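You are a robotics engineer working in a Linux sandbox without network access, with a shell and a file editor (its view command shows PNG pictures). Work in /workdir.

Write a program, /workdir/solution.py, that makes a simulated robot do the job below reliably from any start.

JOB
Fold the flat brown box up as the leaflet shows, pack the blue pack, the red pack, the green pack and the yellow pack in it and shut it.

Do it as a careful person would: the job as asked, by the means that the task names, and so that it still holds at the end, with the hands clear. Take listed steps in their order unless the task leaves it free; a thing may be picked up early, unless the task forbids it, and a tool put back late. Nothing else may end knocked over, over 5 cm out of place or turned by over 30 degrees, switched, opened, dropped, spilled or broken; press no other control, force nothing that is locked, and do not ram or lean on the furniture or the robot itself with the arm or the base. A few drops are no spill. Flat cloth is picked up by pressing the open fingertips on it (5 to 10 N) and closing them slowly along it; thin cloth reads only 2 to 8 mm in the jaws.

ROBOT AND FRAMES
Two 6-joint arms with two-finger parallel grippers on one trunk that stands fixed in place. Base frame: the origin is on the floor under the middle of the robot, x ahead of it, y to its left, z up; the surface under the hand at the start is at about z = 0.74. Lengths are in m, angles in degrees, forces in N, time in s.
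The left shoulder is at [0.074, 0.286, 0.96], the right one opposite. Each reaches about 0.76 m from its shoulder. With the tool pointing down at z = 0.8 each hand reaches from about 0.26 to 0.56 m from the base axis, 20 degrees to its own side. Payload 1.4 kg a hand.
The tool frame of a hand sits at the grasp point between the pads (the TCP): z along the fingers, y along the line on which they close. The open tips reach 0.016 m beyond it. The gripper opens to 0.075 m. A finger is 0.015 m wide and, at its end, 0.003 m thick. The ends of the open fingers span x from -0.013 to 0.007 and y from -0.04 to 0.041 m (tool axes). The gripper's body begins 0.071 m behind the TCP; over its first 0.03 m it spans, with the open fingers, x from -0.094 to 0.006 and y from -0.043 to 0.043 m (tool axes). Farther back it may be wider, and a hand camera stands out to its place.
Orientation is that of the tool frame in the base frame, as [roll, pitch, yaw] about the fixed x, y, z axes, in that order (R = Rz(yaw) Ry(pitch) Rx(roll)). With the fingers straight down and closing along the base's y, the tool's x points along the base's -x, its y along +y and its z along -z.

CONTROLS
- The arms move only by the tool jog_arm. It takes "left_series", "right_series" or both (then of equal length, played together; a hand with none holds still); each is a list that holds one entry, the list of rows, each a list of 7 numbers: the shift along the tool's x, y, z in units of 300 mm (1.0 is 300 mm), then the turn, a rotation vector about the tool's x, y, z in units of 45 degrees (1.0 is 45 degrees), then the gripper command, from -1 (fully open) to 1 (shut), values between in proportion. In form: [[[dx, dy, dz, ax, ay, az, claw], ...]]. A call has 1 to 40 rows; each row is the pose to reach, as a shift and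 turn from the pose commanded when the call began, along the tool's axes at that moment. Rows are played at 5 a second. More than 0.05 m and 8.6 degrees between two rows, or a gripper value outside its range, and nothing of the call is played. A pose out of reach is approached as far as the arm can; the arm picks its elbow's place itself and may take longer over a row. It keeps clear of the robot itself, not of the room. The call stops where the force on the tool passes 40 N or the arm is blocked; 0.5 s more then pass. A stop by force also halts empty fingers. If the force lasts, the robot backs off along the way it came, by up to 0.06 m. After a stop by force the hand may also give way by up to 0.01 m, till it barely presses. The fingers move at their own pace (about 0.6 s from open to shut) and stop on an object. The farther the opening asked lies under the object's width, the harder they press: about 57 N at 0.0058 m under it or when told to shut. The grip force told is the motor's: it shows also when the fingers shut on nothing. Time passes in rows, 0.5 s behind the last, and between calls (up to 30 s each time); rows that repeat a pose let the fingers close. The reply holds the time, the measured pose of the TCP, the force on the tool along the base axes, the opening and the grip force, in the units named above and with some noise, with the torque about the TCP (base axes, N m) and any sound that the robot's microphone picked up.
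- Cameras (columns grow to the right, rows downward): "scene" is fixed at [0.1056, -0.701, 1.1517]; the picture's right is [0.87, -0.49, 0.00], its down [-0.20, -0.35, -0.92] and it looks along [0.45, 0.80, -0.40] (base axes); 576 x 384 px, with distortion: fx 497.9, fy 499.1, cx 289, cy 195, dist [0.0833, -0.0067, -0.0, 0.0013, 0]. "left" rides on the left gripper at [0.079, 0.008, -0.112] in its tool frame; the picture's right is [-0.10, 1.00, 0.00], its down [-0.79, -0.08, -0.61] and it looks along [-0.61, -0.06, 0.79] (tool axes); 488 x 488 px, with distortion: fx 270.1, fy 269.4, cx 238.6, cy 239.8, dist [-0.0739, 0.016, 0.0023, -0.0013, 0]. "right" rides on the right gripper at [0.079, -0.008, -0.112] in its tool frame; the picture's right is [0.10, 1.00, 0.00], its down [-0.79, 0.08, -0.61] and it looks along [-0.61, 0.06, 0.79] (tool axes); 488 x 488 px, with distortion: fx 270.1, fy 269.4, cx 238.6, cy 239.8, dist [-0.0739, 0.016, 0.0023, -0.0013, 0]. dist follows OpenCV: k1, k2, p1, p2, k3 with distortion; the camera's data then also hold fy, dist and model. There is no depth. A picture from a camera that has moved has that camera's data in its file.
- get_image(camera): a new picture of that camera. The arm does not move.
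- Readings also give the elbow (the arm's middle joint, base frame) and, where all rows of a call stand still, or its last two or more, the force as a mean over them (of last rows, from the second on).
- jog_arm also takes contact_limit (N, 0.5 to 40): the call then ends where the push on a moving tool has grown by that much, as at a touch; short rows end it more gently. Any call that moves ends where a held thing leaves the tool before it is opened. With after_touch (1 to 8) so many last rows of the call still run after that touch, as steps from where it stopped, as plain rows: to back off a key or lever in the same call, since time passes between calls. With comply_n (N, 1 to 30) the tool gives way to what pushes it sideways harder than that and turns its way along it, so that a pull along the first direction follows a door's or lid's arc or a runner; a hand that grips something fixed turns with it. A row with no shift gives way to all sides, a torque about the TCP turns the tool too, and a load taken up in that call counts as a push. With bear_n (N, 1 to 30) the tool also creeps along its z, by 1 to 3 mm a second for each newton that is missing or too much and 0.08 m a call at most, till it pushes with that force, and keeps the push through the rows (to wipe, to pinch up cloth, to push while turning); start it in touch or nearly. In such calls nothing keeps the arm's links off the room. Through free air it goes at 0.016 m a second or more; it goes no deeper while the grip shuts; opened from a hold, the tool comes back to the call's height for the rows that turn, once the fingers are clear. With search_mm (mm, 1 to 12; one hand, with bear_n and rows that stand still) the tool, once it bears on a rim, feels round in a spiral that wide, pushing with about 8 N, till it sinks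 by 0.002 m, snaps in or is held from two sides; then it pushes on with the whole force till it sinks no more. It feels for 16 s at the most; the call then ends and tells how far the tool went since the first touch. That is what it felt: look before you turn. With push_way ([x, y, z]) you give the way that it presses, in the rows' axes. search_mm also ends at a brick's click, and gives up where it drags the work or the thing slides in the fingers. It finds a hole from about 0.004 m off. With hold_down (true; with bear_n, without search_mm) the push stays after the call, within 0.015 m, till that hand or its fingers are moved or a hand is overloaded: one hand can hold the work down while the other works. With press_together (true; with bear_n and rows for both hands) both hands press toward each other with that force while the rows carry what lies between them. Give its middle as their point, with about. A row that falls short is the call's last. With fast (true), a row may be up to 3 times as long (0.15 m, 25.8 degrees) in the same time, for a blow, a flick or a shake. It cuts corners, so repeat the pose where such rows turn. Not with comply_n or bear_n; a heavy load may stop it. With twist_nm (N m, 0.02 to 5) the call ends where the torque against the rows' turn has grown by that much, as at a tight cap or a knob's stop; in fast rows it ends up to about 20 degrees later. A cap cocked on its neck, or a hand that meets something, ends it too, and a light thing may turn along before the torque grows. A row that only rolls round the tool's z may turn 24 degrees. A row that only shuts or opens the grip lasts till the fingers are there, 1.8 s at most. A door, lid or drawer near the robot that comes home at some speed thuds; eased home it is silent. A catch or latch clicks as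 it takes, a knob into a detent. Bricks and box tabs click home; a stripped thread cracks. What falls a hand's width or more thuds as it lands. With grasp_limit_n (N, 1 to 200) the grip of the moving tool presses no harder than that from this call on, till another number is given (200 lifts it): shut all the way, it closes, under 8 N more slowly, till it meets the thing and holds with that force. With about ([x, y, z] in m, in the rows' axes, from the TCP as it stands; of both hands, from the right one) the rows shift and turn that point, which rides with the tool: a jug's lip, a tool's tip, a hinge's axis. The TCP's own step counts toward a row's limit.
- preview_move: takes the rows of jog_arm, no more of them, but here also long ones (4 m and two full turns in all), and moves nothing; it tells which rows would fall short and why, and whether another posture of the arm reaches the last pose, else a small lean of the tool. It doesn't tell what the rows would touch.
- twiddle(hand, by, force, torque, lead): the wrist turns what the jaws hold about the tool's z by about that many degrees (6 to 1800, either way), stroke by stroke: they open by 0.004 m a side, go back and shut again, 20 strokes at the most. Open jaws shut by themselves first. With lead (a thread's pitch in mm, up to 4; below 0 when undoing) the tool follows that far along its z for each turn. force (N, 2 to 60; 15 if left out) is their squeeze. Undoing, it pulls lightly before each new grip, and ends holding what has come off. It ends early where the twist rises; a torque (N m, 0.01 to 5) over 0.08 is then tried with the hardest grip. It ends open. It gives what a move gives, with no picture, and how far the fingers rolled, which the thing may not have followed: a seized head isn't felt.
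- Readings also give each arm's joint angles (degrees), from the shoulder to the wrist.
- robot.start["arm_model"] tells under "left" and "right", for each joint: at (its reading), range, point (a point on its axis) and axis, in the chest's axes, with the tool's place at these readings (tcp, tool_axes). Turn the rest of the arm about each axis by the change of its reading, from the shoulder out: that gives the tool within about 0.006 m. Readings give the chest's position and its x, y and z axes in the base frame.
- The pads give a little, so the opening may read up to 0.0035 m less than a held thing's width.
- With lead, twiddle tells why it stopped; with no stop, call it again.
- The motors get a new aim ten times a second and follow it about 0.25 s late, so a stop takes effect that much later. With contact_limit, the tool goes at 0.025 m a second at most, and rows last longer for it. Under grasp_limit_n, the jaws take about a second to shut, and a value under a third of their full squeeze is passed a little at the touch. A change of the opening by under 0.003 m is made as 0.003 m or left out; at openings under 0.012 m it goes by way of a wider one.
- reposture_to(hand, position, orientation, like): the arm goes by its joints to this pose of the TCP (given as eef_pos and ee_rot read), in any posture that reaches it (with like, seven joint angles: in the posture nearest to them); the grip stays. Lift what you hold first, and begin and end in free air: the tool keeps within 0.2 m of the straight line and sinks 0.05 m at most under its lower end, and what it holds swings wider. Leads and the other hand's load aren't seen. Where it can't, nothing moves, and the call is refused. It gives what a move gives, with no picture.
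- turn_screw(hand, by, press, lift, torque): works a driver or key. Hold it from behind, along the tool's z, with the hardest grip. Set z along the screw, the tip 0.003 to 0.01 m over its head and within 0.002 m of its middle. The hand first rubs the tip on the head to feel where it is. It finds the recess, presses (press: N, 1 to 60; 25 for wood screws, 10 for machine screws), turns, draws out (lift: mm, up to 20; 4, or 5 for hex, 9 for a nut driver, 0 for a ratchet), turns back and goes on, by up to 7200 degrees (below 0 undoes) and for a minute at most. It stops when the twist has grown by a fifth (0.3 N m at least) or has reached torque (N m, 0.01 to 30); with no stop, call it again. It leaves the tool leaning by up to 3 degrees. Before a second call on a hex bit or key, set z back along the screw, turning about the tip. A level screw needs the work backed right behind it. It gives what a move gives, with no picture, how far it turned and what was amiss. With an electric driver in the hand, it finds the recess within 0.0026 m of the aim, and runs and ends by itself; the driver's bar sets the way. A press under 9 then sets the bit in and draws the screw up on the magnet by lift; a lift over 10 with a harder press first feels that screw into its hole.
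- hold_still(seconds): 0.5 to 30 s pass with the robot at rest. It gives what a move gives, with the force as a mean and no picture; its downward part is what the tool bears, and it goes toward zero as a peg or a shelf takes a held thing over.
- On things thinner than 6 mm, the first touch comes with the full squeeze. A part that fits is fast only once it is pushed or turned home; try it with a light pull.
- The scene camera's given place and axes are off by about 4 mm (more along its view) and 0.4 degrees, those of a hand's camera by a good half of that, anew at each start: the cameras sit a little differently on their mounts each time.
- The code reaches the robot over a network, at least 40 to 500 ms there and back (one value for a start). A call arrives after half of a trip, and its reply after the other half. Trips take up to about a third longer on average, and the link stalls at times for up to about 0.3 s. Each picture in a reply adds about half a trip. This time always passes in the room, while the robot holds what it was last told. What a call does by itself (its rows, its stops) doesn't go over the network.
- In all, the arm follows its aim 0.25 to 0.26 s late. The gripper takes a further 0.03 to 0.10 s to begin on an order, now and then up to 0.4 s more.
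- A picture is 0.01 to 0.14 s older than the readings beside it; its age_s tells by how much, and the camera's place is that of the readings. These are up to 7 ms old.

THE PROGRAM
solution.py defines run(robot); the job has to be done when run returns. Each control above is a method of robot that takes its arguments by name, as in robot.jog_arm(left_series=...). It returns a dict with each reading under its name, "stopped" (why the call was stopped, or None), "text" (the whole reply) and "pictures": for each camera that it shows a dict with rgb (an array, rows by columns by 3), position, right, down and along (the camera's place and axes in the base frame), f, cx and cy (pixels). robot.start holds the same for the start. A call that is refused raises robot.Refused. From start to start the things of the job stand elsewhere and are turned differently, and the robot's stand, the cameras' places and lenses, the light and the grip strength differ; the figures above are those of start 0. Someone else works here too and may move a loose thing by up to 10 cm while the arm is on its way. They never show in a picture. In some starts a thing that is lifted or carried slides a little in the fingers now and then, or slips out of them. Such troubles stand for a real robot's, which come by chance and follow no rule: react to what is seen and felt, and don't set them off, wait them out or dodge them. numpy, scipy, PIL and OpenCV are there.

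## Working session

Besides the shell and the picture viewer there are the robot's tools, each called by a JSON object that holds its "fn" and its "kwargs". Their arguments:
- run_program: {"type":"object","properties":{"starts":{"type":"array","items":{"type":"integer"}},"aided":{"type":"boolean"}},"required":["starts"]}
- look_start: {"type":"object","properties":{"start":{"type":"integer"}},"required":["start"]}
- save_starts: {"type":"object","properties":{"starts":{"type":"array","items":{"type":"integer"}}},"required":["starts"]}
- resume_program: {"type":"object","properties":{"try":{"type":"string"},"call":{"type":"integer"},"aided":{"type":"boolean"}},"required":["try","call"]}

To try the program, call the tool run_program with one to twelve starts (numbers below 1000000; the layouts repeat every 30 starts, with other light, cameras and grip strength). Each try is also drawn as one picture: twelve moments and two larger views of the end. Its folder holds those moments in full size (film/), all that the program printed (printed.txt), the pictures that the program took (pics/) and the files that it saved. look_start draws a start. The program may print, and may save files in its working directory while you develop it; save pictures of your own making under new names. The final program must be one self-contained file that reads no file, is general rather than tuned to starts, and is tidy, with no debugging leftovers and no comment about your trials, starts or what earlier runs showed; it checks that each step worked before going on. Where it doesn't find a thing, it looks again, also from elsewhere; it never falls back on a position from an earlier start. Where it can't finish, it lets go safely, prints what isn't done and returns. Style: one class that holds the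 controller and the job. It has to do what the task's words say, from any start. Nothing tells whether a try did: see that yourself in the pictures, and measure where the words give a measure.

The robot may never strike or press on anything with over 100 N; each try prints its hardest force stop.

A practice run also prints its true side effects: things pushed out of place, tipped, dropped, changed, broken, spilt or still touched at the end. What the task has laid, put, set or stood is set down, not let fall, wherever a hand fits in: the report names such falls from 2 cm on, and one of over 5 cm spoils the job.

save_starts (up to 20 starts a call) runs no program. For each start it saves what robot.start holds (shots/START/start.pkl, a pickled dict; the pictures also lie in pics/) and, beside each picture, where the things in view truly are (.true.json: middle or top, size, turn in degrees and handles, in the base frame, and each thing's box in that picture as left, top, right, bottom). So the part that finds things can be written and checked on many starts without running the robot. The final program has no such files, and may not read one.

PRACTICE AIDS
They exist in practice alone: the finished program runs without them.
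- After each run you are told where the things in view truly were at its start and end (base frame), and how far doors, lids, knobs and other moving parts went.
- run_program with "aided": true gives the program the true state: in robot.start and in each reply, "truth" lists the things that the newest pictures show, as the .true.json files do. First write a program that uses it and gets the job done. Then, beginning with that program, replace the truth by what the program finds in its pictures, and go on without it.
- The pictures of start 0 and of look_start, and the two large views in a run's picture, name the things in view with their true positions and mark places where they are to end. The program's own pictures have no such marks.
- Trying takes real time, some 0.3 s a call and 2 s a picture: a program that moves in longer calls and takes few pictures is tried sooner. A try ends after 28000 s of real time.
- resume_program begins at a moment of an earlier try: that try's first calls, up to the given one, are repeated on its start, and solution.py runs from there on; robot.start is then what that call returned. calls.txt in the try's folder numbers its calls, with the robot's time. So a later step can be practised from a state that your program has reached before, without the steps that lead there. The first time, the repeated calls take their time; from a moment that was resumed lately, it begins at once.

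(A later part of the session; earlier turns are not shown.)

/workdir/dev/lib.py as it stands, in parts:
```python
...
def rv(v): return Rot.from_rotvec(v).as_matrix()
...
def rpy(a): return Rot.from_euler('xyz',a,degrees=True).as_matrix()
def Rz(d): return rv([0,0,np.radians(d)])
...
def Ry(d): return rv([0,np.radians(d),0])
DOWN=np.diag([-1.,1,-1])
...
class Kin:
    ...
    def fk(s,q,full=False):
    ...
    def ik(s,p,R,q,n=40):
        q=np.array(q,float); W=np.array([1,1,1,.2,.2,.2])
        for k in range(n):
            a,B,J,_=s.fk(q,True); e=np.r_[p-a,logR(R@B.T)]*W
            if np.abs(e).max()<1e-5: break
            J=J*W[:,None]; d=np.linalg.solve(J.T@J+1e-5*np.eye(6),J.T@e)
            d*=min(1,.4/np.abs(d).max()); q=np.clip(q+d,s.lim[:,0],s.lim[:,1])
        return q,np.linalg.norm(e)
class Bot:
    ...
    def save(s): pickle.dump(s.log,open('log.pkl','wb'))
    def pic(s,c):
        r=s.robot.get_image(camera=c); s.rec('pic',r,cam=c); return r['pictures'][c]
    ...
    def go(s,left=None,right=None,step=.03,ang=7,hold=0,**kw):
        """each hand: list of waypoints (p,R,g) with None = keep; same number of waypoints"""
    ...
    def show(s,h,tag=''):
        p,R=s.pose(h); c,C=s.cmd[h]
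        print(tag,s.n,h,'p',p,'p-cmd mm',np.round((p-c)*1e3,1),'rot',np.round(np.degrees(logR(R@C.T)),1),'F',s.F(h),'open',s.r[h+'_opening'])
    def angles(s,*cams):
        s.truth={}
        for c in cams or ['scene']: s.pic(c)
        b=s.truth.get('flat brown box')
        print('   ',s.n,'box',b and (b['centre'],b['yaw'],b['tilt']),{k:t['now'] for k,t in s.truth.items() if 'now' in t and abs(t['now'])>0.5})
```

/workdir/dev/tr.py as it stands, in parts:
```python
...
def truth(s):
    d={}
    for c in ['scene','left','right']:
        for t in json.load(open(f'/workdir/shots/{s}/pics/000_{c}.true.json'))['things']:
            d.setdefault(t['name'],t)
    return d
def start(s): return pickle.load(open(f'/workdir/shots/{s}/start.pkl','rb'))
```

```bash
cd /workdir/dev; cat > an1.py <<'E'
from lib import *; from tr import *
import sys
L=pickle.load(open('/workdir/runs/004_start14/log.pkl','rb')); st=start(14)
for h in H:
    k=Kin(st['arm_model'][h],np.array(st['chest position'])); prev=None
    print(h)
    for e in L:
        if e['kind']!='jog': continue
        r=e['r']; q=np.radians(np.array(r[h+'_joint angles'])[IDX]); p,R=k.fk(q)
        qc,_=k.ik(*e['cmd'][h],q); qm,_=k.ik(np.array(r[h+'_eef_pos']),rpy(r[h+'_ee_rot']),q)
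        if prev is not None and e['n']<36: print(e['n'],'fkerr',np.round((p-r[h+'_eef_pos'])*1e3,1),'dq',np.round(np.degrees(q-qc),1),'dir',np.sign(np.round(np.degrees(qc-prev)/4)).astype(int),r[h+'_mean force'],r[h+'_torque'])
        prev=qc
E
python3 an1.py; python3 -c "
import cv2,glob,numpy as np
f=sorted(glob.glob('/workdir/runs/004_start14/pics/*_left.png'))[1:13]
cv2.imwrite('/workdir/v/a.png',np.vstack([np.hstack([cv2.imread(x) for x in f[i*4:i*4+4]]) for i in range(3)]))"
```

```text
left
2 fkerr [0.2 0.1 0. ] dq [-0.5 -0.6 -1.3  1.2 -1.   0.9] dir [ 1  1  1 -1  1 -1] [0.13, 0.22, 0.46] [-0.02, 0.04, 0.04]
5 fkerr [0.4 0.6 0.4] dq [-0.5 -1.   0.7 -0.5  1.   0.9] dir [ 0  1 -1  1 -1 -1] [-1.45, 0.31, 0.05] [0.02, 0.0, 0.0]
7 fkerr [0.2 0.1 0. ] dq [-0.3 -1.1  1.  -0.7 -0.7 -0.6] dir [ 1  1 -1  1  1  1] [-1.25, 1.25, -0.25] [-0.03, 0.04, -0.02]
9 fkerr [ 0.1 -0.2  0. ] dq [ 0.1  0.8 -1.1  0.6  0.4 -1. ] dir [-1 -1  1 -1 -1  1] [0.92, -0.44, 0.49] [0.05, 0.02, -0.03]
12 fkerr [ 0.2  0.5 -0.2] dq [ 0.3 -0.7  0.8 -0.8  1.   0.8] dir [-1  1 -1  0 -1 -1] [-1.14, -0.35, -0.01] [0.03, -0.02, 0.02]
14 fkerr [-0.1  0.2 -0.4] dq [-0.3 -1.4  1.3 -0.7 -0.8  0.8] dir [ 1  1 -1  1  1 -1] [-1.55, 0.55, -0.03] [-0.01, 0.02, -0.02]
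16 fkerr [0.4 0.4 0. ] dq [ 0.1 -0.9  0.3  0.2  0.8  0.8] dir [-1  0 -1 -1 -1 -1] [-1.81, 0.02, -0.12] [0.01, 0.01, 0.02]
19 fkerr [-0.5  0.2 -0.2] dq [-0.1  2.1 -1.1  0.3 -0.5 -0.2] dir [ 1 -1  1 -1  1  1] [1.32, -0.4, -0.49] [0.02, 0.04, -0.02]
21 fkerr [-0.1  0.2 -0.3] dq [ 0.4 -1.7  2.4 -1.5  0.8 -0.5] dir [-1  1 -1  1 -1  1] [-1.79, -0.16, 0.06] [0.02, -0.01, 0.02]
23 fkerr [ 0.4  0.  -0.3] dq [ 0.3  1.6 -1.4  1.  -0.7 -1. ] dir [-1 -1  1 -1  1  1] [1.6, -0.63, -0.23] [-0.02, -0.02, -0.02]
26 fkerr [ 0.1  0.5 -0.3] dq [-0.4  1.5  0.2  0.  -0.7 -0.7] dir [ 1 -1 -1  1  1  1] [0.07, -0.17, -0.72] [-0.02, 0.01, 0.03]
28 fkerr [0.2 0.7 0.2] dq [ 0.2  1.2 -0.6  0.4  0.8  0.8] dir [-1 -1  1 -1 -1 -1] [1.1, -0.45, 0.07] [0.03, -0.02, 0.07]
30 fkerr [-0.2 -0.1 -0.2] dq [-0.3 -0.9 -0.7  0.4 -0.7 -0.9] dir [ 1  0  1 -1  1  1] [0.33, -0.09, 1.05] [0.01, 0.03, -0.05]
33 fkerr [0.3 0.1 0.1] dq [ 0.3 -1.4  1.2 -0.8  0.4  0.5] dir [-1  1 -1  1 -1 -1] [-1.63, -0.15, -0.32] [0.0, -0.01, 0.04]
35 fkerr [-0.4  0.2 -0.2] dq [-0.1  1.5 -0.4 -0.5  0.7  0.3] dir [-1 -1  1  1 -1 -1] [1.08, -0.06, -0.26] [0.02, -0.01, 0.01]
right
2 fkerr [ 0.1  0.2 -0.3] dq [-0.2 -1.   0.   0.4  0.7 -0.2] dir [ 1  1  1 -1 -1  1] [0.12, -0.16, 0.82] [-0.04, -0.01, 0.02]
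5 fkerr [-0.   0.4 -0.2] dq [ 0.5 -1.3  1.3 -0.9  1.   0.8] dir [-1  1 -1  1 -1 -1] [-1.75, 0.49, -0.06] [-0.01, -0.03, -0.03]
7 fkerr [-0.3 -0.1 -0.1] dq [-0.1 -0.7  1.  -0.9 -0.9 -0.5] dir [ 1 -1  1 -1  1  1] [-1.15, -0.68, -0.62] [0.03, -0.01, -0.01]
9 fkerr [-0.3  0.2 -0.4] dq [ 0.5  0.1 -0.8  0.5  0.7  0.5] dir [-1 -1  1 -1 -1 -1] [0.8, 0.34, 0.08] [-0.01, 0.02, -0.02]
12 fkerr [0.6 0.1 0.1] dq [ 0.3 -0.3 -0.9  0.1 -0.6  0.7] dir [-1  0  1  0  1 -1] [0.71, 0.08, 0.29] [0.03, 0.06, -0.01]
14 fkerr [-0.1 -0.2 -0. ] dq [-0.3 -1.1  0.6 -0.3 -1.2 -0.5] dir [ 1  1 -1  1  1  1] [-1.61, -0.84, -0.14] [0.02, -0.01, 0.02]
16 fkerr [ 0.1  0.1 -0.1] dq [-0.5  1.3 -0.6  0.8  0.4 -0.9] dir [ 1 -1  1 -1 -1  1] [0.58, 0.44, -0.14] [-0.03, -0.04, 0.03]
19 fkerr [0.2 0.1 0.2] dq [ 0.6 -1.1  1.4 -1.1  0.7  0.6] dir [-1  1 -1  1 -1 -1] [-1.83, -0.4, -0.24] [-0.05, -0.03, -0.03]
21 fkerr [0.  0.5 0. ] dq [ 0.7  0.5 -0.4  0.6  1.1  0.7] dir [-1 -1  1 -1 -1  0] [0.86, -0.34, 0.47] [-0.04, 0.08, 0.02]
23 fkerr [-0.   0.3 -0.1] dq [-0.5 -0.6  1.   0.7 -0.7 -0.6] dir [ 1  1 -1 -1  1  1] [-1.01, -0.62, 0.05] [0.03, 0.01, 0.04]
26 fkerr [ 0.6  0.1 -0.2] dq [-0.4 -1.7  1.5 -0.8 -0.8 -0.6] dir [ 1  1 -1  1  1  1] [-1.32, -0.47, -0.15] [0.02, 0.02, 0.05]
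28 fkerr [-0.2  0.6 -0.4] dq [ 0.2  1.1 -0.9  0.7  0.7  0.8] dir [-1 -1  1 -1 -1 -1] [1.67, 0.29, 0.17] [-0.01, 0.0, -0.01]
30 fkerr [0.6 0.1 0.1] dq [-0.5 -1.4  1.5 -1.2 -0.6 -0.8] dir [ 1  1 -1  1  1  1] [-1.75, -0.34, 0.17] [0.06, 0.0, 0.02]
33 fkerr [-0.  -0.1 -0.1] dq [-0.3  0.7 -0.5 -0.8 -0.8  0.6] dir [ 1 -1  1  0  1 -1] [1.18, 0.14, 0.13] [0.0, -0.01, 0.01]
35 fkerr [-0.3  0.1 -0.5] dq [-0.2 -0.6  0.5  0.8  0.6 -0.8] dir [ 0  1 -1 -1 -1  1] [-1.58, -0.66, -0.52] [0.0, 0.02, 0.01]
```

View /workdir/v/a.png

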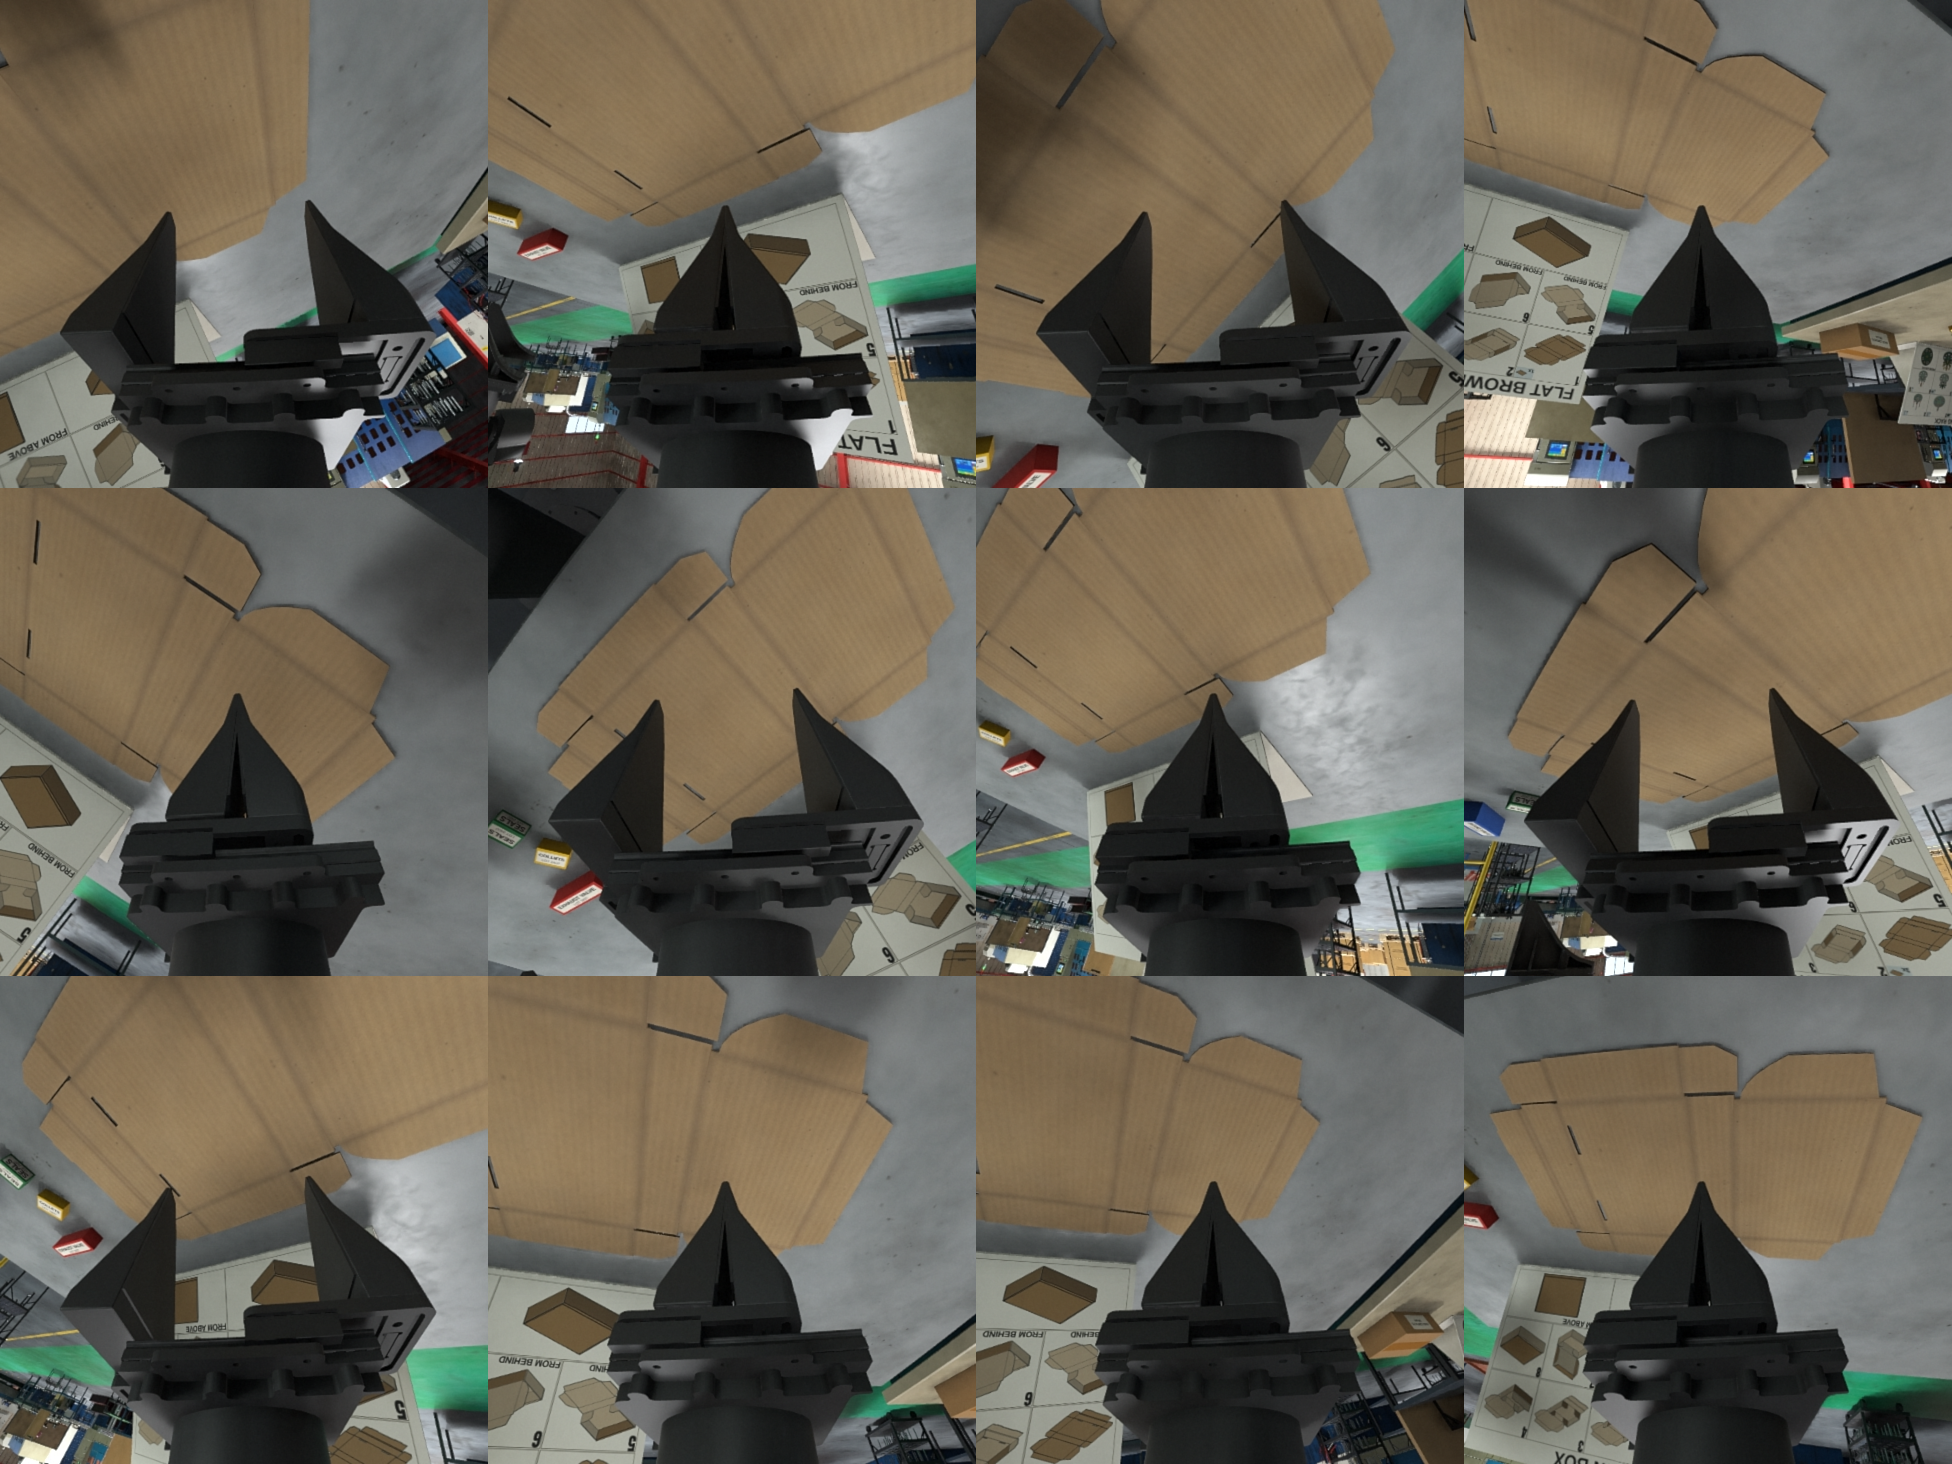

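```bash
cd /workdir; cat > solution.py <<'E'
import sys; sys.path.insert(0,'/workdir/dev')
from lib import *
def run(robot):
    sys.stdout=open('out.txt','w',buffering=1)
    b=Bot(robot)
    c=robot.start['pictures']['scene']
    p=c['position']+0.36*c['along']+np.array([0,0,-.05])
    az=np.degrees(np.arctan2(c['along'][1],c['along'][0]))
    for yaw,g in [(az-90,-1),(az-90,1),(az,1),(az,-1),(az-135,-1)]:
        R=rv(-np.radians(0)*c['right'])@Rz(yaw)@DOWN
        b.go(right=(p+[0,0,0.05],R,g),hold=3); b.show('right'); b.pic('scene')
    # leaflet
    b.go(left=([.56,.17,.96],Rz(10)@Ry(-40)@DOWN,1),hold=2); b.show('left'); b.pic('left')
    b.go(left=([.62,.17,1.0],Rz(10)@Ry(-70)@DOWN,1),hold=2); b.show('left'); b.pic('left')
    b.save()
E
```

```text
(no output)
```

{"fn": "run_program", "kwargs": {"starts": [0]}}

```text
start 0: the program ran to its end; ended at 21 s after 14 calls; force stops 0; side effects: none; picture: runs/005_start0/film.png
truly, at the start (base frame, m): flat brown box middle [0.477, 0.073, 0.741], turned 33.0 degrees; blue pack middle [0.356, -0.255, 0.755], turned 114.0 degrees; flat brown box inside top [0.476, 0.074, 0.743], turned 33.0 degrees; red pack middle [0.493, -0.224, 0.754], turned -149.0 degrees; green pack middle [0.661, -0.146, 0.75], turned 54.0 degrees; yellow pack middle [0.743, -0.149, 0.749], turned -45.0 degrees; flat brown box left back ear middle [0.325, 0.089, 0.741], turned to 0.0 degrees (shut 90.0, open 0.0); flat brown box left side middle [0.377, 0.008, 0.741], turned to 0.0 degrees (shut 90.0, open 0.0); flat brown box left lid wing middle [0.282, 0.175, 0.741], turned to 0.0 degrees (shut 90.0, open 0.0); flat brown box back wall middle [0.425, 0.154, 0.741], turned to -0.0 degrees (shut 90.0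, open 0.0); flat brown box left front ear middle [0.431, -0.075, 0.741], turned to -0.0 degrees (shut 90.0, open 0.0); flat brown box lid middle [0.376, 0.231, 0.741], turned to -0.0 degrees (shut 90.0, open 0.0); flat brown box lid flap middle [0.329, 0.305, 0.741], turned to 0.0 degrees (shut 90.0, open 0.0); flat brown box front wall middle [0.53, -0.009, 0.741], turned to -0.0 degrees (shut 90.0, open 0.0); flat brown box wall top middle [0.544, -0.03, 0.741], turned to -0.0 degrees (shut 90.0, open 0.0); flat brown box inner wall middle [0.557, -0.052, 0.741], turned to 0.0 degrees (shut 90.0, open 0.0)
truly, at the end (base frame, m): flat brown box middle [0.477, 0.073, 0.741], turned 33.0 degrees; blue pack middle [0.356, -0.255, 0.755], turned 114.0 degrees; red pack middle [0.493, -0.224, 0.754], turned -149.0 degrees; green pack middle [0.661, -0.146, 0.75], turned 54.0 degrees; yellow pack middle [0.743, -0.149, 0.749], turned -45.0 degrees; leaflet middle [0.772, 0.182, 0.873], turned -89.0 degrees; flat brown box right side middle [0.578, 0.137, 0.741], turned to 0.0 degrees (shut 90.0, open 0.0); flat brown box right front ear middle [0.631, 0.054, 0.741], turned to -0.0 degrees (shut 90.0, open 0.0); flat brown box right lid wing middle [0.466, 0.293, 0.741], turned to 0.0 degrees (shut 90.0, open 0.0); flat brown box back wall middle [0.425, 0.154, 0.741], turned to -0.0 degrees (shut 90.0, open 0.0); flat brown box front wall middle [0.53, -0.009, 0.741], turned to -0.0 degrees (shut 90.0, open 0.0); flat brown box wall top middle [0.544, -0.03, 0.741], turned to -0.0 degrees (shut 90.0, open 0.0); flat brown box inner wall middle [0.557, -0.052, 0.741], turned to 0.0 degrees (shut 90.0, open 0.0); flat brown box lid middle [0.376, 0.231, 0.741], turned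 to -0.0 degrees (shut 90.0, open 0.0); flat brown box left side middle [0.377, 0.008, 0.741], turned to 0.0 degrees (shut 90.0, open 0.0); flat brown box left back ear middle [0.325, 0.089, 0.741], turned to 0.0 degrees (shut 90.0, open 0.0)
truly, parts that move: flat brown box left back ear turns from 90 (shut) to 0 (open) degrees: 0 at the start, 0 to 0 on the way, 0 at the end; flat brown box left side turns from 90 (shut) to 0 (open) degrees: 0 at the start, 0 to 0 on the way, 0 at the end; flat brown box left lid wing turns from 90 (shut) to 0 (open) degrees: 0 at the start, 0 to 0 on the way, 0 at the end; flat brown box back wall turns from 90 (shut) to 0 (open) degrees: -0 at the start, -0 to -0 on the way, -0 at the end; flat brown box left front ear turns from 90 (shut) to 0 (open) degrees: -0 at the start, -0 to -0 on the way, -0 at the end; flat brown box lid turns from 90 (shut) to 0 (open) degrees: -0 at the start, -0 to -0 on the way, -0 at the end; flat brown box lid flap turns from 90 (shut) to 0 (open) degrees: 0 at the start, 0 to 0 on the way, 0 at the end; flat brown box front wall turns from 90 (shut) to 0 (open) degrees: -0 at the start, -0 to -0 on the way, -0 at the end
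```

```bash
cd /workdir; cat runs/005_start0/out.txt; python3 -c "
import cv2,glob,numpy as np
f=sorted(glob.glob('/workdir/runs/005_start0/pics/*_scene.png'))[1:]
ims=[cv2.resize(np.clip(cv2.imread(x)[0:260,140:460]*1.6,0,255).astype('u1'),None,fx=2,fy=2,interpolation=cv2.INTER_CUBIC) for x in f]
l=cv2.imread(sorted(glob.glob('/workdir/runs/005_start0/pics/*_left.png'))[-1])[::-1,::-1]
ims.append(cv2.resize(l[200:],(640,520)))
cv2.imwrite('/workdir/v/a.png',np.vstack([np.hstack(ims[:3]),np.hstack(ims[3:6])]))"
```

```text
 1 right p [ 0.2658 -0.4091  1.0058] p-cmd mm [-0.4  3.8 -1.7] rot [-0.5  0.1 -0.3] F [-1.14  0.65 -0.84] open 0.0749
 3 right p [ 0.2669 -0.4095  1.0066] p-cmd mm [ 0.7  3.4 -0.9] rot [-0.6 -0.  -0.2] F [-0.67  0.73 -0.49] open 0.0
 5 right p [ 0.2706 -0.4182  1.0075] p-cmd mm [ 4.4 -5.3 -0. ] rot [-0.4 -0.  -1.2] F [ 1.29 -0.54  0.51] open 0.0
 7 right p [ 0.269  -0.4171  1.0077] p-cmd mm [ 2.8 -4.2  0.2] rot [-0.4 -0.1 -0.9] F [ 0.92 -0.57  0.43] open 0.0749
 9 right p [ 0.2693 -0.4153  1.0064] p-cmd mm [ 3.1 -2.4 -1.1] rot [-0.2  0.7  0.9] F [ 0.96 -0.53  0.81] open 0.0749
 11 left p [0.5494 0.1683 0.9625] p-cmd mm [-10.6  -1.7   2.5] rot [-0.6  1.  -0.1] F [-2.04  0.41 -1.09] open 0.0
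 13 left p [0.623  0.1711 0.9897] p-cmd mm [  3.    1.1 -10.3] rot [-0.4  1.7  0. ] F [ 1.66 -0.65  0.28] open 0.0
```

View /workdir/v/a.png

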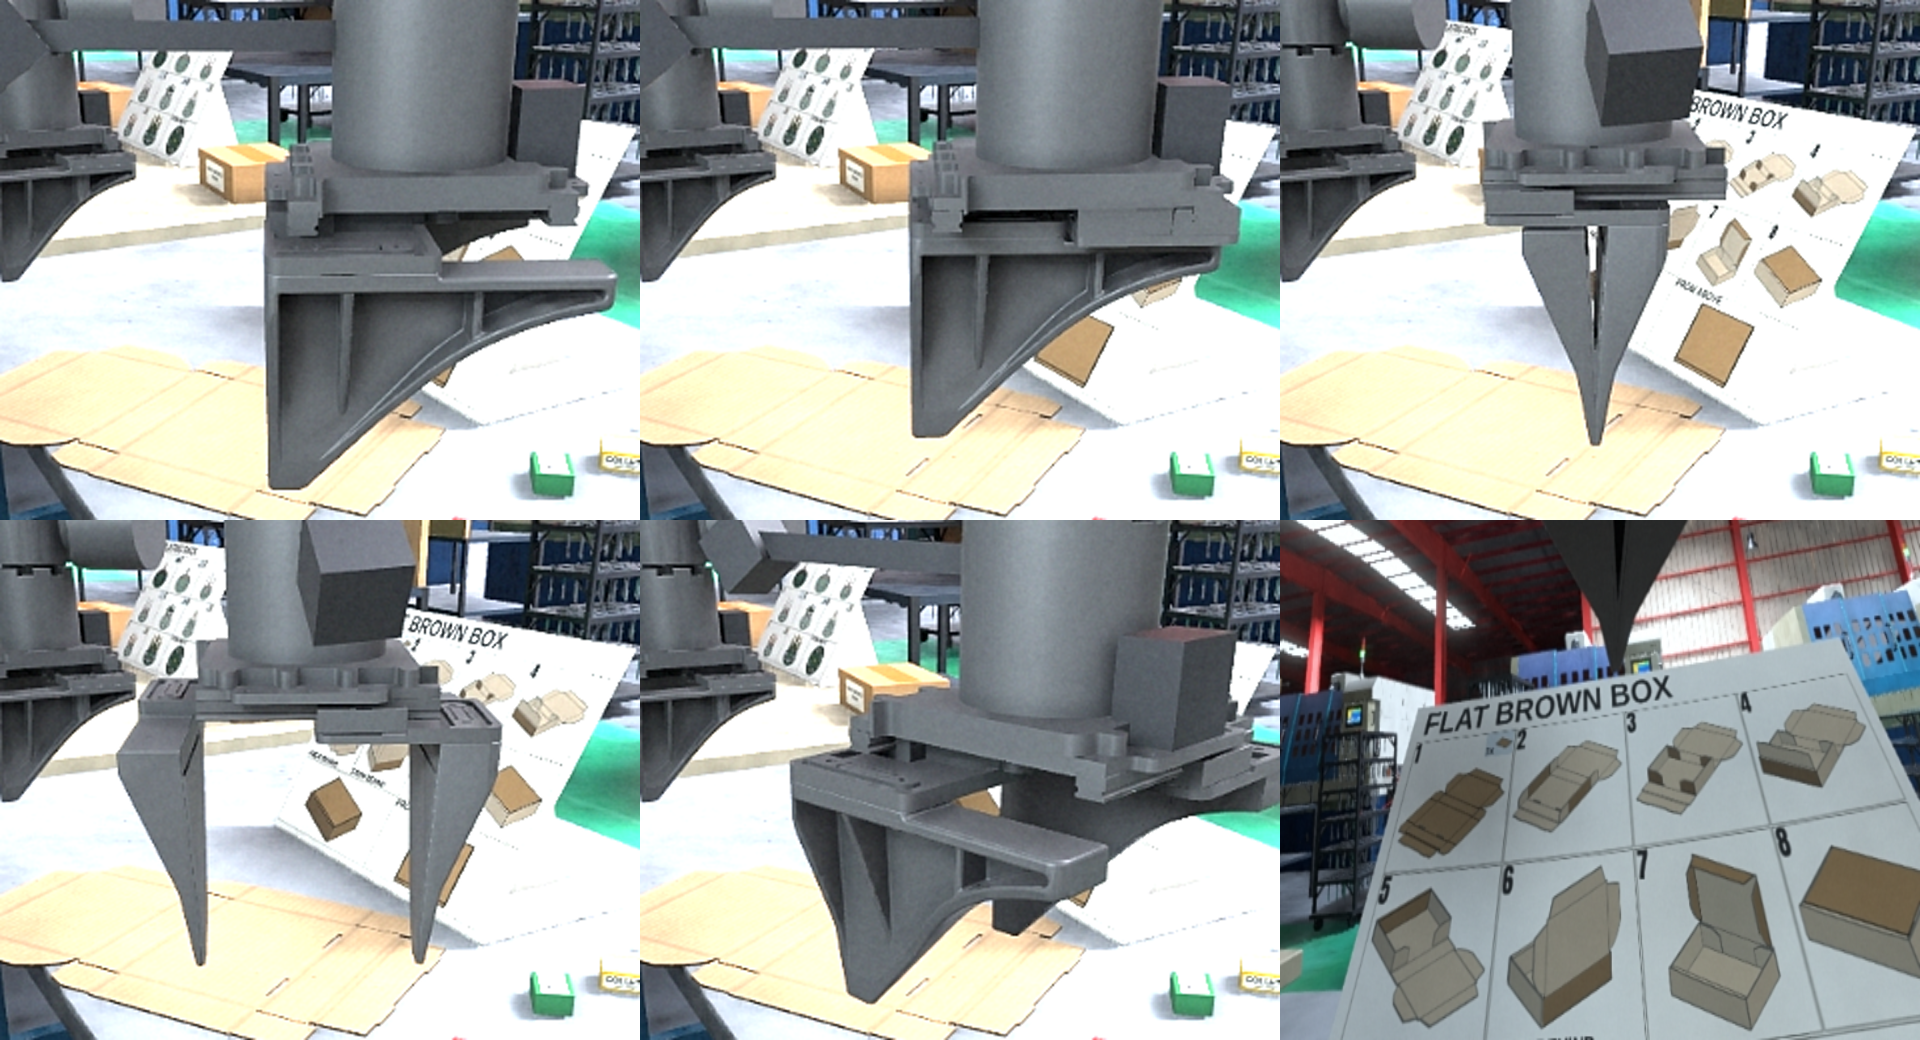

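```bash
cd /workdir/dev; cat >> lib.py <<'E'
def campose(c): return np.array(c['position']),Rot.from_matrix(np.c_[c['right'],c['down'],c['along']]).as_matrix()
def project(c,X,pose=None):
    p,R=pose or campose(c); Y=(np.asarray(X)-p)@R; z=np.maximum(Y[...,2],1e-3); x=Y[...,0]/z; y=Y[...,1]/z
    k1,k2,p1,p2,k3=c['dist']; r2=np.minimum(x*x+y*y,4); d=1+k1*r2+k2*r2*r2
    return np.stack([c['f']*(x*d+2*p1*x*y+p2*(r2+2*x*x))+c['cx'],c['fy']*(y*d+p1*(r2+2*y*y)+2*p2*x*y)+c['cy']],-1)
E
cat > an2.py <<'E'
from lib import *; import cv2
L=pickle.load(open('/workdir/runs/005_start0/log.pkl','rb'))
P=[e for e in L if e['kind']=='pic']
out=[]
for e,mode in [(P[1],'xz'),(P[2],'yz')]:
    c=e['r']['pictures']['scene']; p=np.array(e['read']['right_eef_pos']); R=rpy(e['read']['right_ee_rot'])
    u,v=np.meshgrid(np.arange(-110,110,.25)/1e3 if mode=='xz' else np.arange(-60,60,.25)/1e3,np.arange(-150,30,.25)/1e3)
    X=np.stack([u,0*u,v],-1) if mode=='xz' else np.stack([0*u+.006,u,v],-1)
    uv=project(c,X@R.T+p).astype('f4'); im=cv2.remap(c['rgb'][...,::-1],uv[...,0],uv[...,1],cv2.INTER_CUBIC); im=np.clip(im*1.5,0,255).astype('u1')
    for i in range(0,im.shape[1],40): im[:,i]=(0,0,255) if abs(u[0,i])<1e-6 else im[:,i]*.5+np.array([0,100,0])
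    for i in range(0,im.shape[0],40): im[i]=(0,0,255) if abs(v[i,0])<1e-6 else im[i]*.5+np.array([0,100,0])
    out.append(im)
cv2.imwrite('/workdir/v/a.png',np.hstack(out))
E
python3 an2.py
```

```text
(no output)
```

View /workdir/v/a.png

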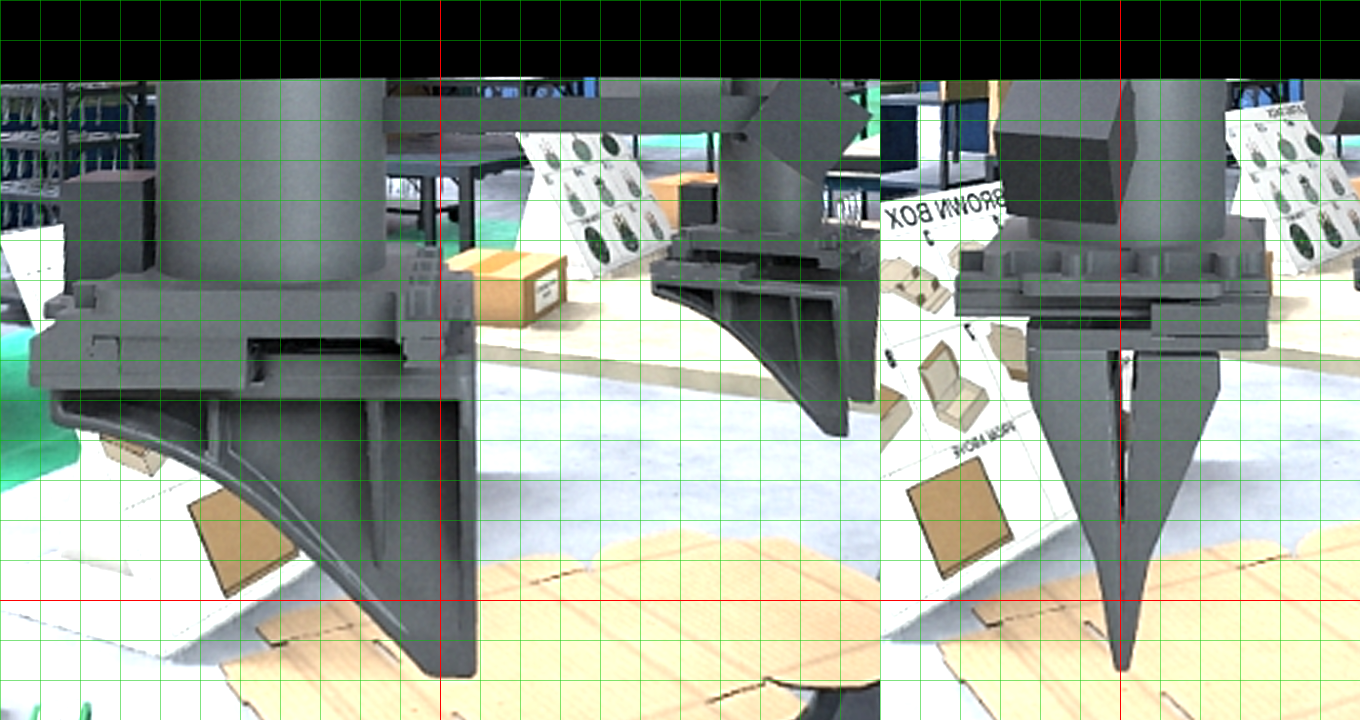

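```bash
cd /workdir; cat >> dev/lib.py <<'E'
TIP=np.array([0,0,.016])
def T(tip,R,g=None): return (np.asarray(tip,float)-R@TIP,R,g)
def tool(az,tilt,roll):
    """fingers lean so that they point along azimuth az by tilt; roll = yaw of the hand"""
    a=np.radians(az); return rv(np.radians(tilt)*np.array([np.sin(a),-np.cos(a),0]))@Rz(roll)@DOWN
def boxframe(b):
    t=b.truth['flat brown box']; c=np.array(t['centre']); c[2]=.74; R=Rz(t['yaw'])
    return (lambda x,y,z: c+R@np.array([x,y,z])),R,t['yaw']
E
cat > solution.py <<'E'
import sys; sys.path.insert(0,'/workdir/dev')
from lib import *
def run(robot):
    sys.stdout=open('out.txt','w',buffering=1)
    b=Bot(robot); b.angles()
    B,RB,yaw=boxframe(b)
    Rr=tool(70,35,60); Rl=tool(0,0,-20)
    b.go(left=T(B(.10,.05,.12),Rl,1),right=T(B(-.02,-.12,.12),Rr,1))
    b.go(left=T(B(.16,.04,.02),Rl,1),right=T(B(0.02,-.055,.02),Rr,1),hold=2); b.show('left'); b.show('right')
    for z in (0,-.01,-.02,-.03):
        b.go(left=T(B(.16,.04,max(z,-.01)),Rl,1),right=T(B(0.02,-.055,z),Rr,1),hold=2,step=.005); b.show('left'); b.show('right')
    b.pic('left')
    for x in (.15,.14,.13,.12):
        b.go(left=T(B(x,.04,-.006),Rl,1),hold=2,step=.005); b.show('left')
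    b.angles('left','scene')
    for z in (0.005,.015,.025):
        b.go(left=T(B(.12,.04,z),Rl,1),hold=2,step=.005); b.show('left'); b.angles('left')
    for x in (.105,.09,.075,.06):
        b.go(left=T(B(x,.04,.025),Rl,1),hold=2,step=.005); b.show('left'); b.angles('left')
        b.go(left=T(B(.15,.04,.025),Rl,1),hold=2,step=.01); b.angles('left')
    b.save()
E
```

```text
(no output)
```

{"fn": "run_program", "kwargs": {"starts": [14], "aided": true}}

```text
start 14: the program ran to its end; ended at 47 s after 36 calls; force stops 0; side effects: none; picture: runs/006_start14/film.png
truly, at the start (base frame, m): flat brown box middle [0.405, 0.094, 0.741], turned -2.0 degrees; blue pack middle [0.277, -0.298, 0.755], turned -61.0 degrees; flat brown box inside top [0.405, 0.095, 0.743], turned -2.0 degrees; red pack middle [0.456, -0.223, 0.754], turned 81.0 degrees; green pack middle [0.317, -0.181, 0.75], turned 179.0 degrees; yellow pack middle [0.385, -0.183, 0.749], turned 22.0 degrees; flat brown box left side middle [0.285, 0.097, 0.741], turned to 0.0 degrees (shut 90.0, open 0.0); flat brown box left front ear middle [0.282, -0.002, 0.741], turned to -0.0 degrees (shut 90.0, open 0.0); flat brown box left back ear middle [0.289, 0.194, 0.741], turned to 0.0 degrees (shut 90.0, open 0.0); flat brown box front wall middle [0.402, -0.003, 0.741], turned to -0.0 degrees (shut 90.0, open 0.0); flat brown box wall top middle [0.401, -0.029, 0.741], turned to -0.0 degrees (shut 90.0, open 0.0); flat brown box inner wall middle [0.4, -0.054, 0.741], turned to 0.0 degrees (shut 90.0, open 0.0); flat brown box back wall middle [0.408, 0.19, 0.741], turned to -0.0 degrees (shut 90.0, open 0.0); flat brown box left lid wing middle [0.302, 0.288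, 0.741], turned to 0.0 degrees (shut 90.0, open 0.0); flat brown box right side middle [0.524, 0.09, 0.741], turned to 0.0 degrees (shut 90.0, open 0.0); flat brown box right front ear middle [0.52, -0.009, 0.741], turned to -0.0 degrees (shut 90.0, open 0.0)
truly, at the end (base frame, m): flat brown box middle [0.405, 0.094, 0.741], turned -2.0 degrees; blue pack middle [0.277, -0.298, 0.755], turned -61.0 degrees; flat brown box inside top [0.405, 0.095, 0.743], turned -2.0 degrees; red pack middle [0.456, -0.223, 0.754], turned 81.0 degrees; green pack middle [0.317, -0.181, 0.75], turned 179.0 degrees; yellow pack middle [0.385, -0.183, 0.749], turned 22.0 degrees; flat brown box front wall middle [0.402, -0.003, 0.741], turned to -0.0 degrees (shut 90.0, open 0.0); flat brown box wall top middle [0.401, -0.029, 0.741], turned to -0.0 degrees (shut 90.0, open 0.0); flat brown box inner wall middle [0.4, -0.054, 0.741], turned to 0.0 degrees (shut 90.0, open 0.0); flat brown box left front ear middle [0.282, -0.002, 0.741], turned to -0.0 degrees (shut 90.0, open 0.0); flat brown box right side middle [0.524, 0.09, 0.741], turned to 0.0 degrees (shut 90.0, open 0.0); flat brown box right front ear middle [0.52, -0.009, 0.741], turned to -0.0 degrees (shut 90.0, open 0.0); flat brown box right back ear middle [0.526, 0.186, 0.741], turned to 0.0 degrees (shut 90.0, open 0.0); flat brown box left side middle [0.285, 0.097, 0.741], turned to 0.0 degrees (shut 90.0, open 0.0); flat brown box back wall middle [0.408, 0.19, 0.741], turned to -0.0 degrees (shut 90.0, open 0.0); flat brown box right lid wing middle [0.52, 0.281, 0.741], turned to 0.0 degrees (shut 90.0, open 0.0)
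truly, parts that move: flat brown box left side turns from 90 (shut) to 0 (open) degrees: 0 at the start, 0 to 0 on the way, 0 at the end; flat brown box left front ear turns from 90 (shut) to 0 (open) degrees: -0 at the start, -0 to -0 on the way, -0 at the end; flat brown box left back ear turns from 90 (shut) to 0 (open) degrees: 0 at the start, 0 to 0 on the way, 0 at the end; flat brown box front wall turns from 90 (shut) to 0 (open) degrees: -0 at the start, -0 to -0 on the way, -0 at the end; flat brown box wall top turns from 90 (shut) to 0 (open) degrees: -0 at the start, -0 to -0 on the way, -0 at the end; flat brown box inner wall turns from 90 (shut) to 0 (open) degrees: 0 at the start, 0 to 0 on the way, 0 at the end; flat brown box back wall turns from 90 (shut) to 0 (open) degrees: -0 at the start, -0 to -0 on the way, -0 at the end; flat brown box left lid wing turns from 90 (shut) to 0 (open) degrees: 0 at the start, 0 to 0 on the way, 0 at the end
```

```bash
cd /workdir; cat > dev/mont.py <<'E'
#!/usr/bin/env python3
"""mont.py RUN pattern [cols] [scale] [slice]: montage of pictures of a run into v/a.png"""
import sys,glob,cv2,numpy as np,os
run=sorted(glob.glob('/workdir/runs/*'))[-1] if sys.argv[1]=='-' else glob.glob('/workdir/runs/%s*'%sys.argv[1])[0]
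f=sorted(sum([glob.glob(run+'/'+p) for p in sys.argv[2].split(',')],[]))
cols=int(sys.argv[3]) if len(sys.argv)>3 else 4; sc=float(sys.argv[4]) if len(sys.argv)>4 else 1
if len(sys.argv)>5: f=eval('f[%s]'%sys.argv[5])
ims=[]
for x in f:
    im=cv2.imread(x); im=cv2.resize(im,None,fx=sc,fy=sc,interpolation=cv2.INTER_AREA if sc<1 else cv2.INTER_CUBIC)
    cv2.putText(im,os.path.basename(x)[:-4],(4,16),0,.5,(0,255,255),1); ims.append(im)
h=max(i.shape[0] for i in ims); w=max(i.shape[1] for i in ims)
M=np.zeros((h*((len(ims)+cols-1)//cols),w*min(cols,len(ims)),3),'u1')
for k,i in enumerate(ims): M[k//cols*h:k//cols*h+i.shape[0],k%cols*w:k%cols*w+i.shape[1]]=i
cv2.imwrite('/workdir/v/a.png',M); print(run,len(ims),M.shape)
E
chmod +x dev/mont.py; cat > o <<'E'
#!/bin/bash
cat $(ls -d /workdir/runs/* | tail -1)/out.txt; cat $(ls -d /workdir/runs/* | tail -1)/printed.txt | tail -20
E
chmod +x o; ./o; dev/mont.py - 'pics/*.png' 4 .7 4:12
```

```text
    1 box ([0.405, 0.094, 0.741], -2.0, 0) {}
  call 2  None ['left hand out of reach, approached as far as the arm can: row 10 (row 10: joint 4 at its end (1 is at the shoulder); short by 0.009 m and 1.0 degrees)']
  call 3  None ['left hand out of reach, approached as far as the arm can: row 2 (row 2: joint 4 at its end (1 is at the shoulder); short by 0.023 m and 0.0 degrees)']
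 3 left p [0.5056 0.1332 0.8598] p-cmd mm [-60.7   4.8  83.8] rot [-0.4 -0.9  1. ] F [-1.7  0.  -0.6] open 0.0
 3 right p [ 0.3834 -0.0184  0.8285] p-cmd mm [-36.5 -48.1  55.4] rot [-1.4  1.7  0.2] F [-1.1 -0.2  0.2] open 0.0
 4 left p [0.5081 0.1322 0.8412] p-cmd mm [-58.2   3.8  85.2] rot [-0.4 -0.7  1. ] F [ 0.81 -0.48  0.24] open 0.0
 4 right p [ 0.3945 -0.0099  0.8197] p-cmd mm [-25.4 -39.6  66.6] rot [ 0.  -0.1  0.1] F [-0.29 -0.67  0.47] open 0.0
 5 left p [0.5086 0.132  0.831 ] p-cmd mm [-57.7   3.6  85. ] rot [-0.3 -0.6  1. ] F [ 0.11 -0.49  0.26] open 0.0
 5 right p [ 0.3974 -0.0075  0.8116] p-cmd mm [-22.5 -37.2  68.5] rot [ 0.3 -0.5  0.1] F [ 0.08 -0.09  0.87] open 0.0
 6 left p [0.5088 0.1322 0.8302] p-cmd mm [-57.5   3.8  84.2] rot [-0.3 -0.6  1. ] F [ 1.24 -0.86  0.17] open 0.0
 6 right p [ 0.3994 -0.006   0.8039] p-cmd mm [-20.5 -35.7  70.8] rot [ 0.5 -0.9  0. ] F [ 0.68 -0.23  0.67] open 0.0
 7 left p [0.5087 0.1323 0.83  ] p-cmd mm [-57.6   3.9  84. ] rot [-0.3 -0.6  1. ] F [ 1.14 -0.51  0.4 ] open 0.0
 7 right p [ 0.3995 -0.0063  0.7932] p-cmd mm [-20.4 -36.   70.1] rot [ 0.5 -0.9  0. ] F [ 0.24 -0.27  1.14] open 0.0
 9 left p [0.4959 0.1363 0.8205] p-cmd mm [-60.4   7.6  70.5] rot [0.3 1.1 1. ] F [ 2.75 -1.12 -0.06] open 0.0
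 10 left p [0.4866 0.138  0.8191] p-cmd mm [-59.7   8.9  69.1] rot [0.3 1.3 0.8] F [ 2.94 -1.13 -0.19] open 0.0
 11 left p [0.4782 0.1408 0.8201] p-cmd mm [-58.1  11.4  70.1] rot [0.3 1.2 0.8] F [ 3.07 -0.84 -0.2 ] open 0.0
 12 left p [0.4672 0.1411 0.819 ] p-cmd mm [-59.1  11.3  69. ] rot [0.3 1.3 0.5] F [ 2.55 -0.83 -0.29] open 0.0
    14 box ([0.405, 0.094, 0.741], -2.0, 0) {}
 15 left p [0.4653 0.1416 0.825 ] p-cmd mm [-61.   11.8  64. ] rot [0.4 1.4 0.5] F [ 0.83 -0.38 -0.62] open 0.0
    16 box ([0.405, 0.094, 0.741], -2.0, 0) {}
 17 left p [0.4637 0.142  0.8349] p-cmd mm [-62.6  12.2  63.9] rot [0.6 1.8 0.5] F [ 0.25  0.23 -0.7 ] open 0.0
    18 box ([0.405, 0.094, 0.741], -2.0, 0) {}
 19 left p [0.4634 0.1422 0.8435] p-cmd mm [-62.9  12.4  62.5] rot [0.6 1.8 0.5] F [ 0.08 -0.03 -0.39] open 0.0
    20 box ([0.405, 0.094, 0.741], -2.0, 0) {}
 21 left p [0.4525 0.1415 0.8502] p-cmd mm [-58.8  11.2  69.2] rot [0.3 1.2 0.5] F [ 2.21 -0.79 -0.03] open 0.0
    22 box ([0.405, 0.094, 0.741], -2.0, 0) {}
    24 box ([0.405, 0.094, 0.741], -2.0, 0) {}
 25 left p [0.4379 0.1406 0.8514] p-cmd mm [-58.4   9.8  70.4] rot [0.3 1.2 0.5] F [ 2.05 -0.59 -0.11] open 0.0
    26 box ([0.405, 0.094, 0.741], -2.0, 0) {}
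    28 box ([0.405, 0.094, 0.741], -2.0, 0) {}
 29 left p [0.4243 0.1427 0.8531] p-cmd mm [-57.1  11.3  72.1] rot [0.3 1.1 0.5] F [ 2.02 -0.87 -0.09] open 0.0
    30 box ([0.405, 0.094, 0.741], -2.0, 0) {}
    32 box ([0.405, 0.094, 0.741], -2.0, 0) {}
 33 left p [0.4098 0.1426 0.853 ] p-cmd mm [-56.6  10.7  72. ] rot [0.2 1.  0.5] F [ 1.99 -0.83 -0.21] open 0.0
    34 box ([0.405, 0.094, 0.741], -2.0, 0) {}
    36 box ([0.405, 0.094, 0.741], -2.0, 0) {}
/workdir/runs/006_start14 8 (684, 1612, 3)
```

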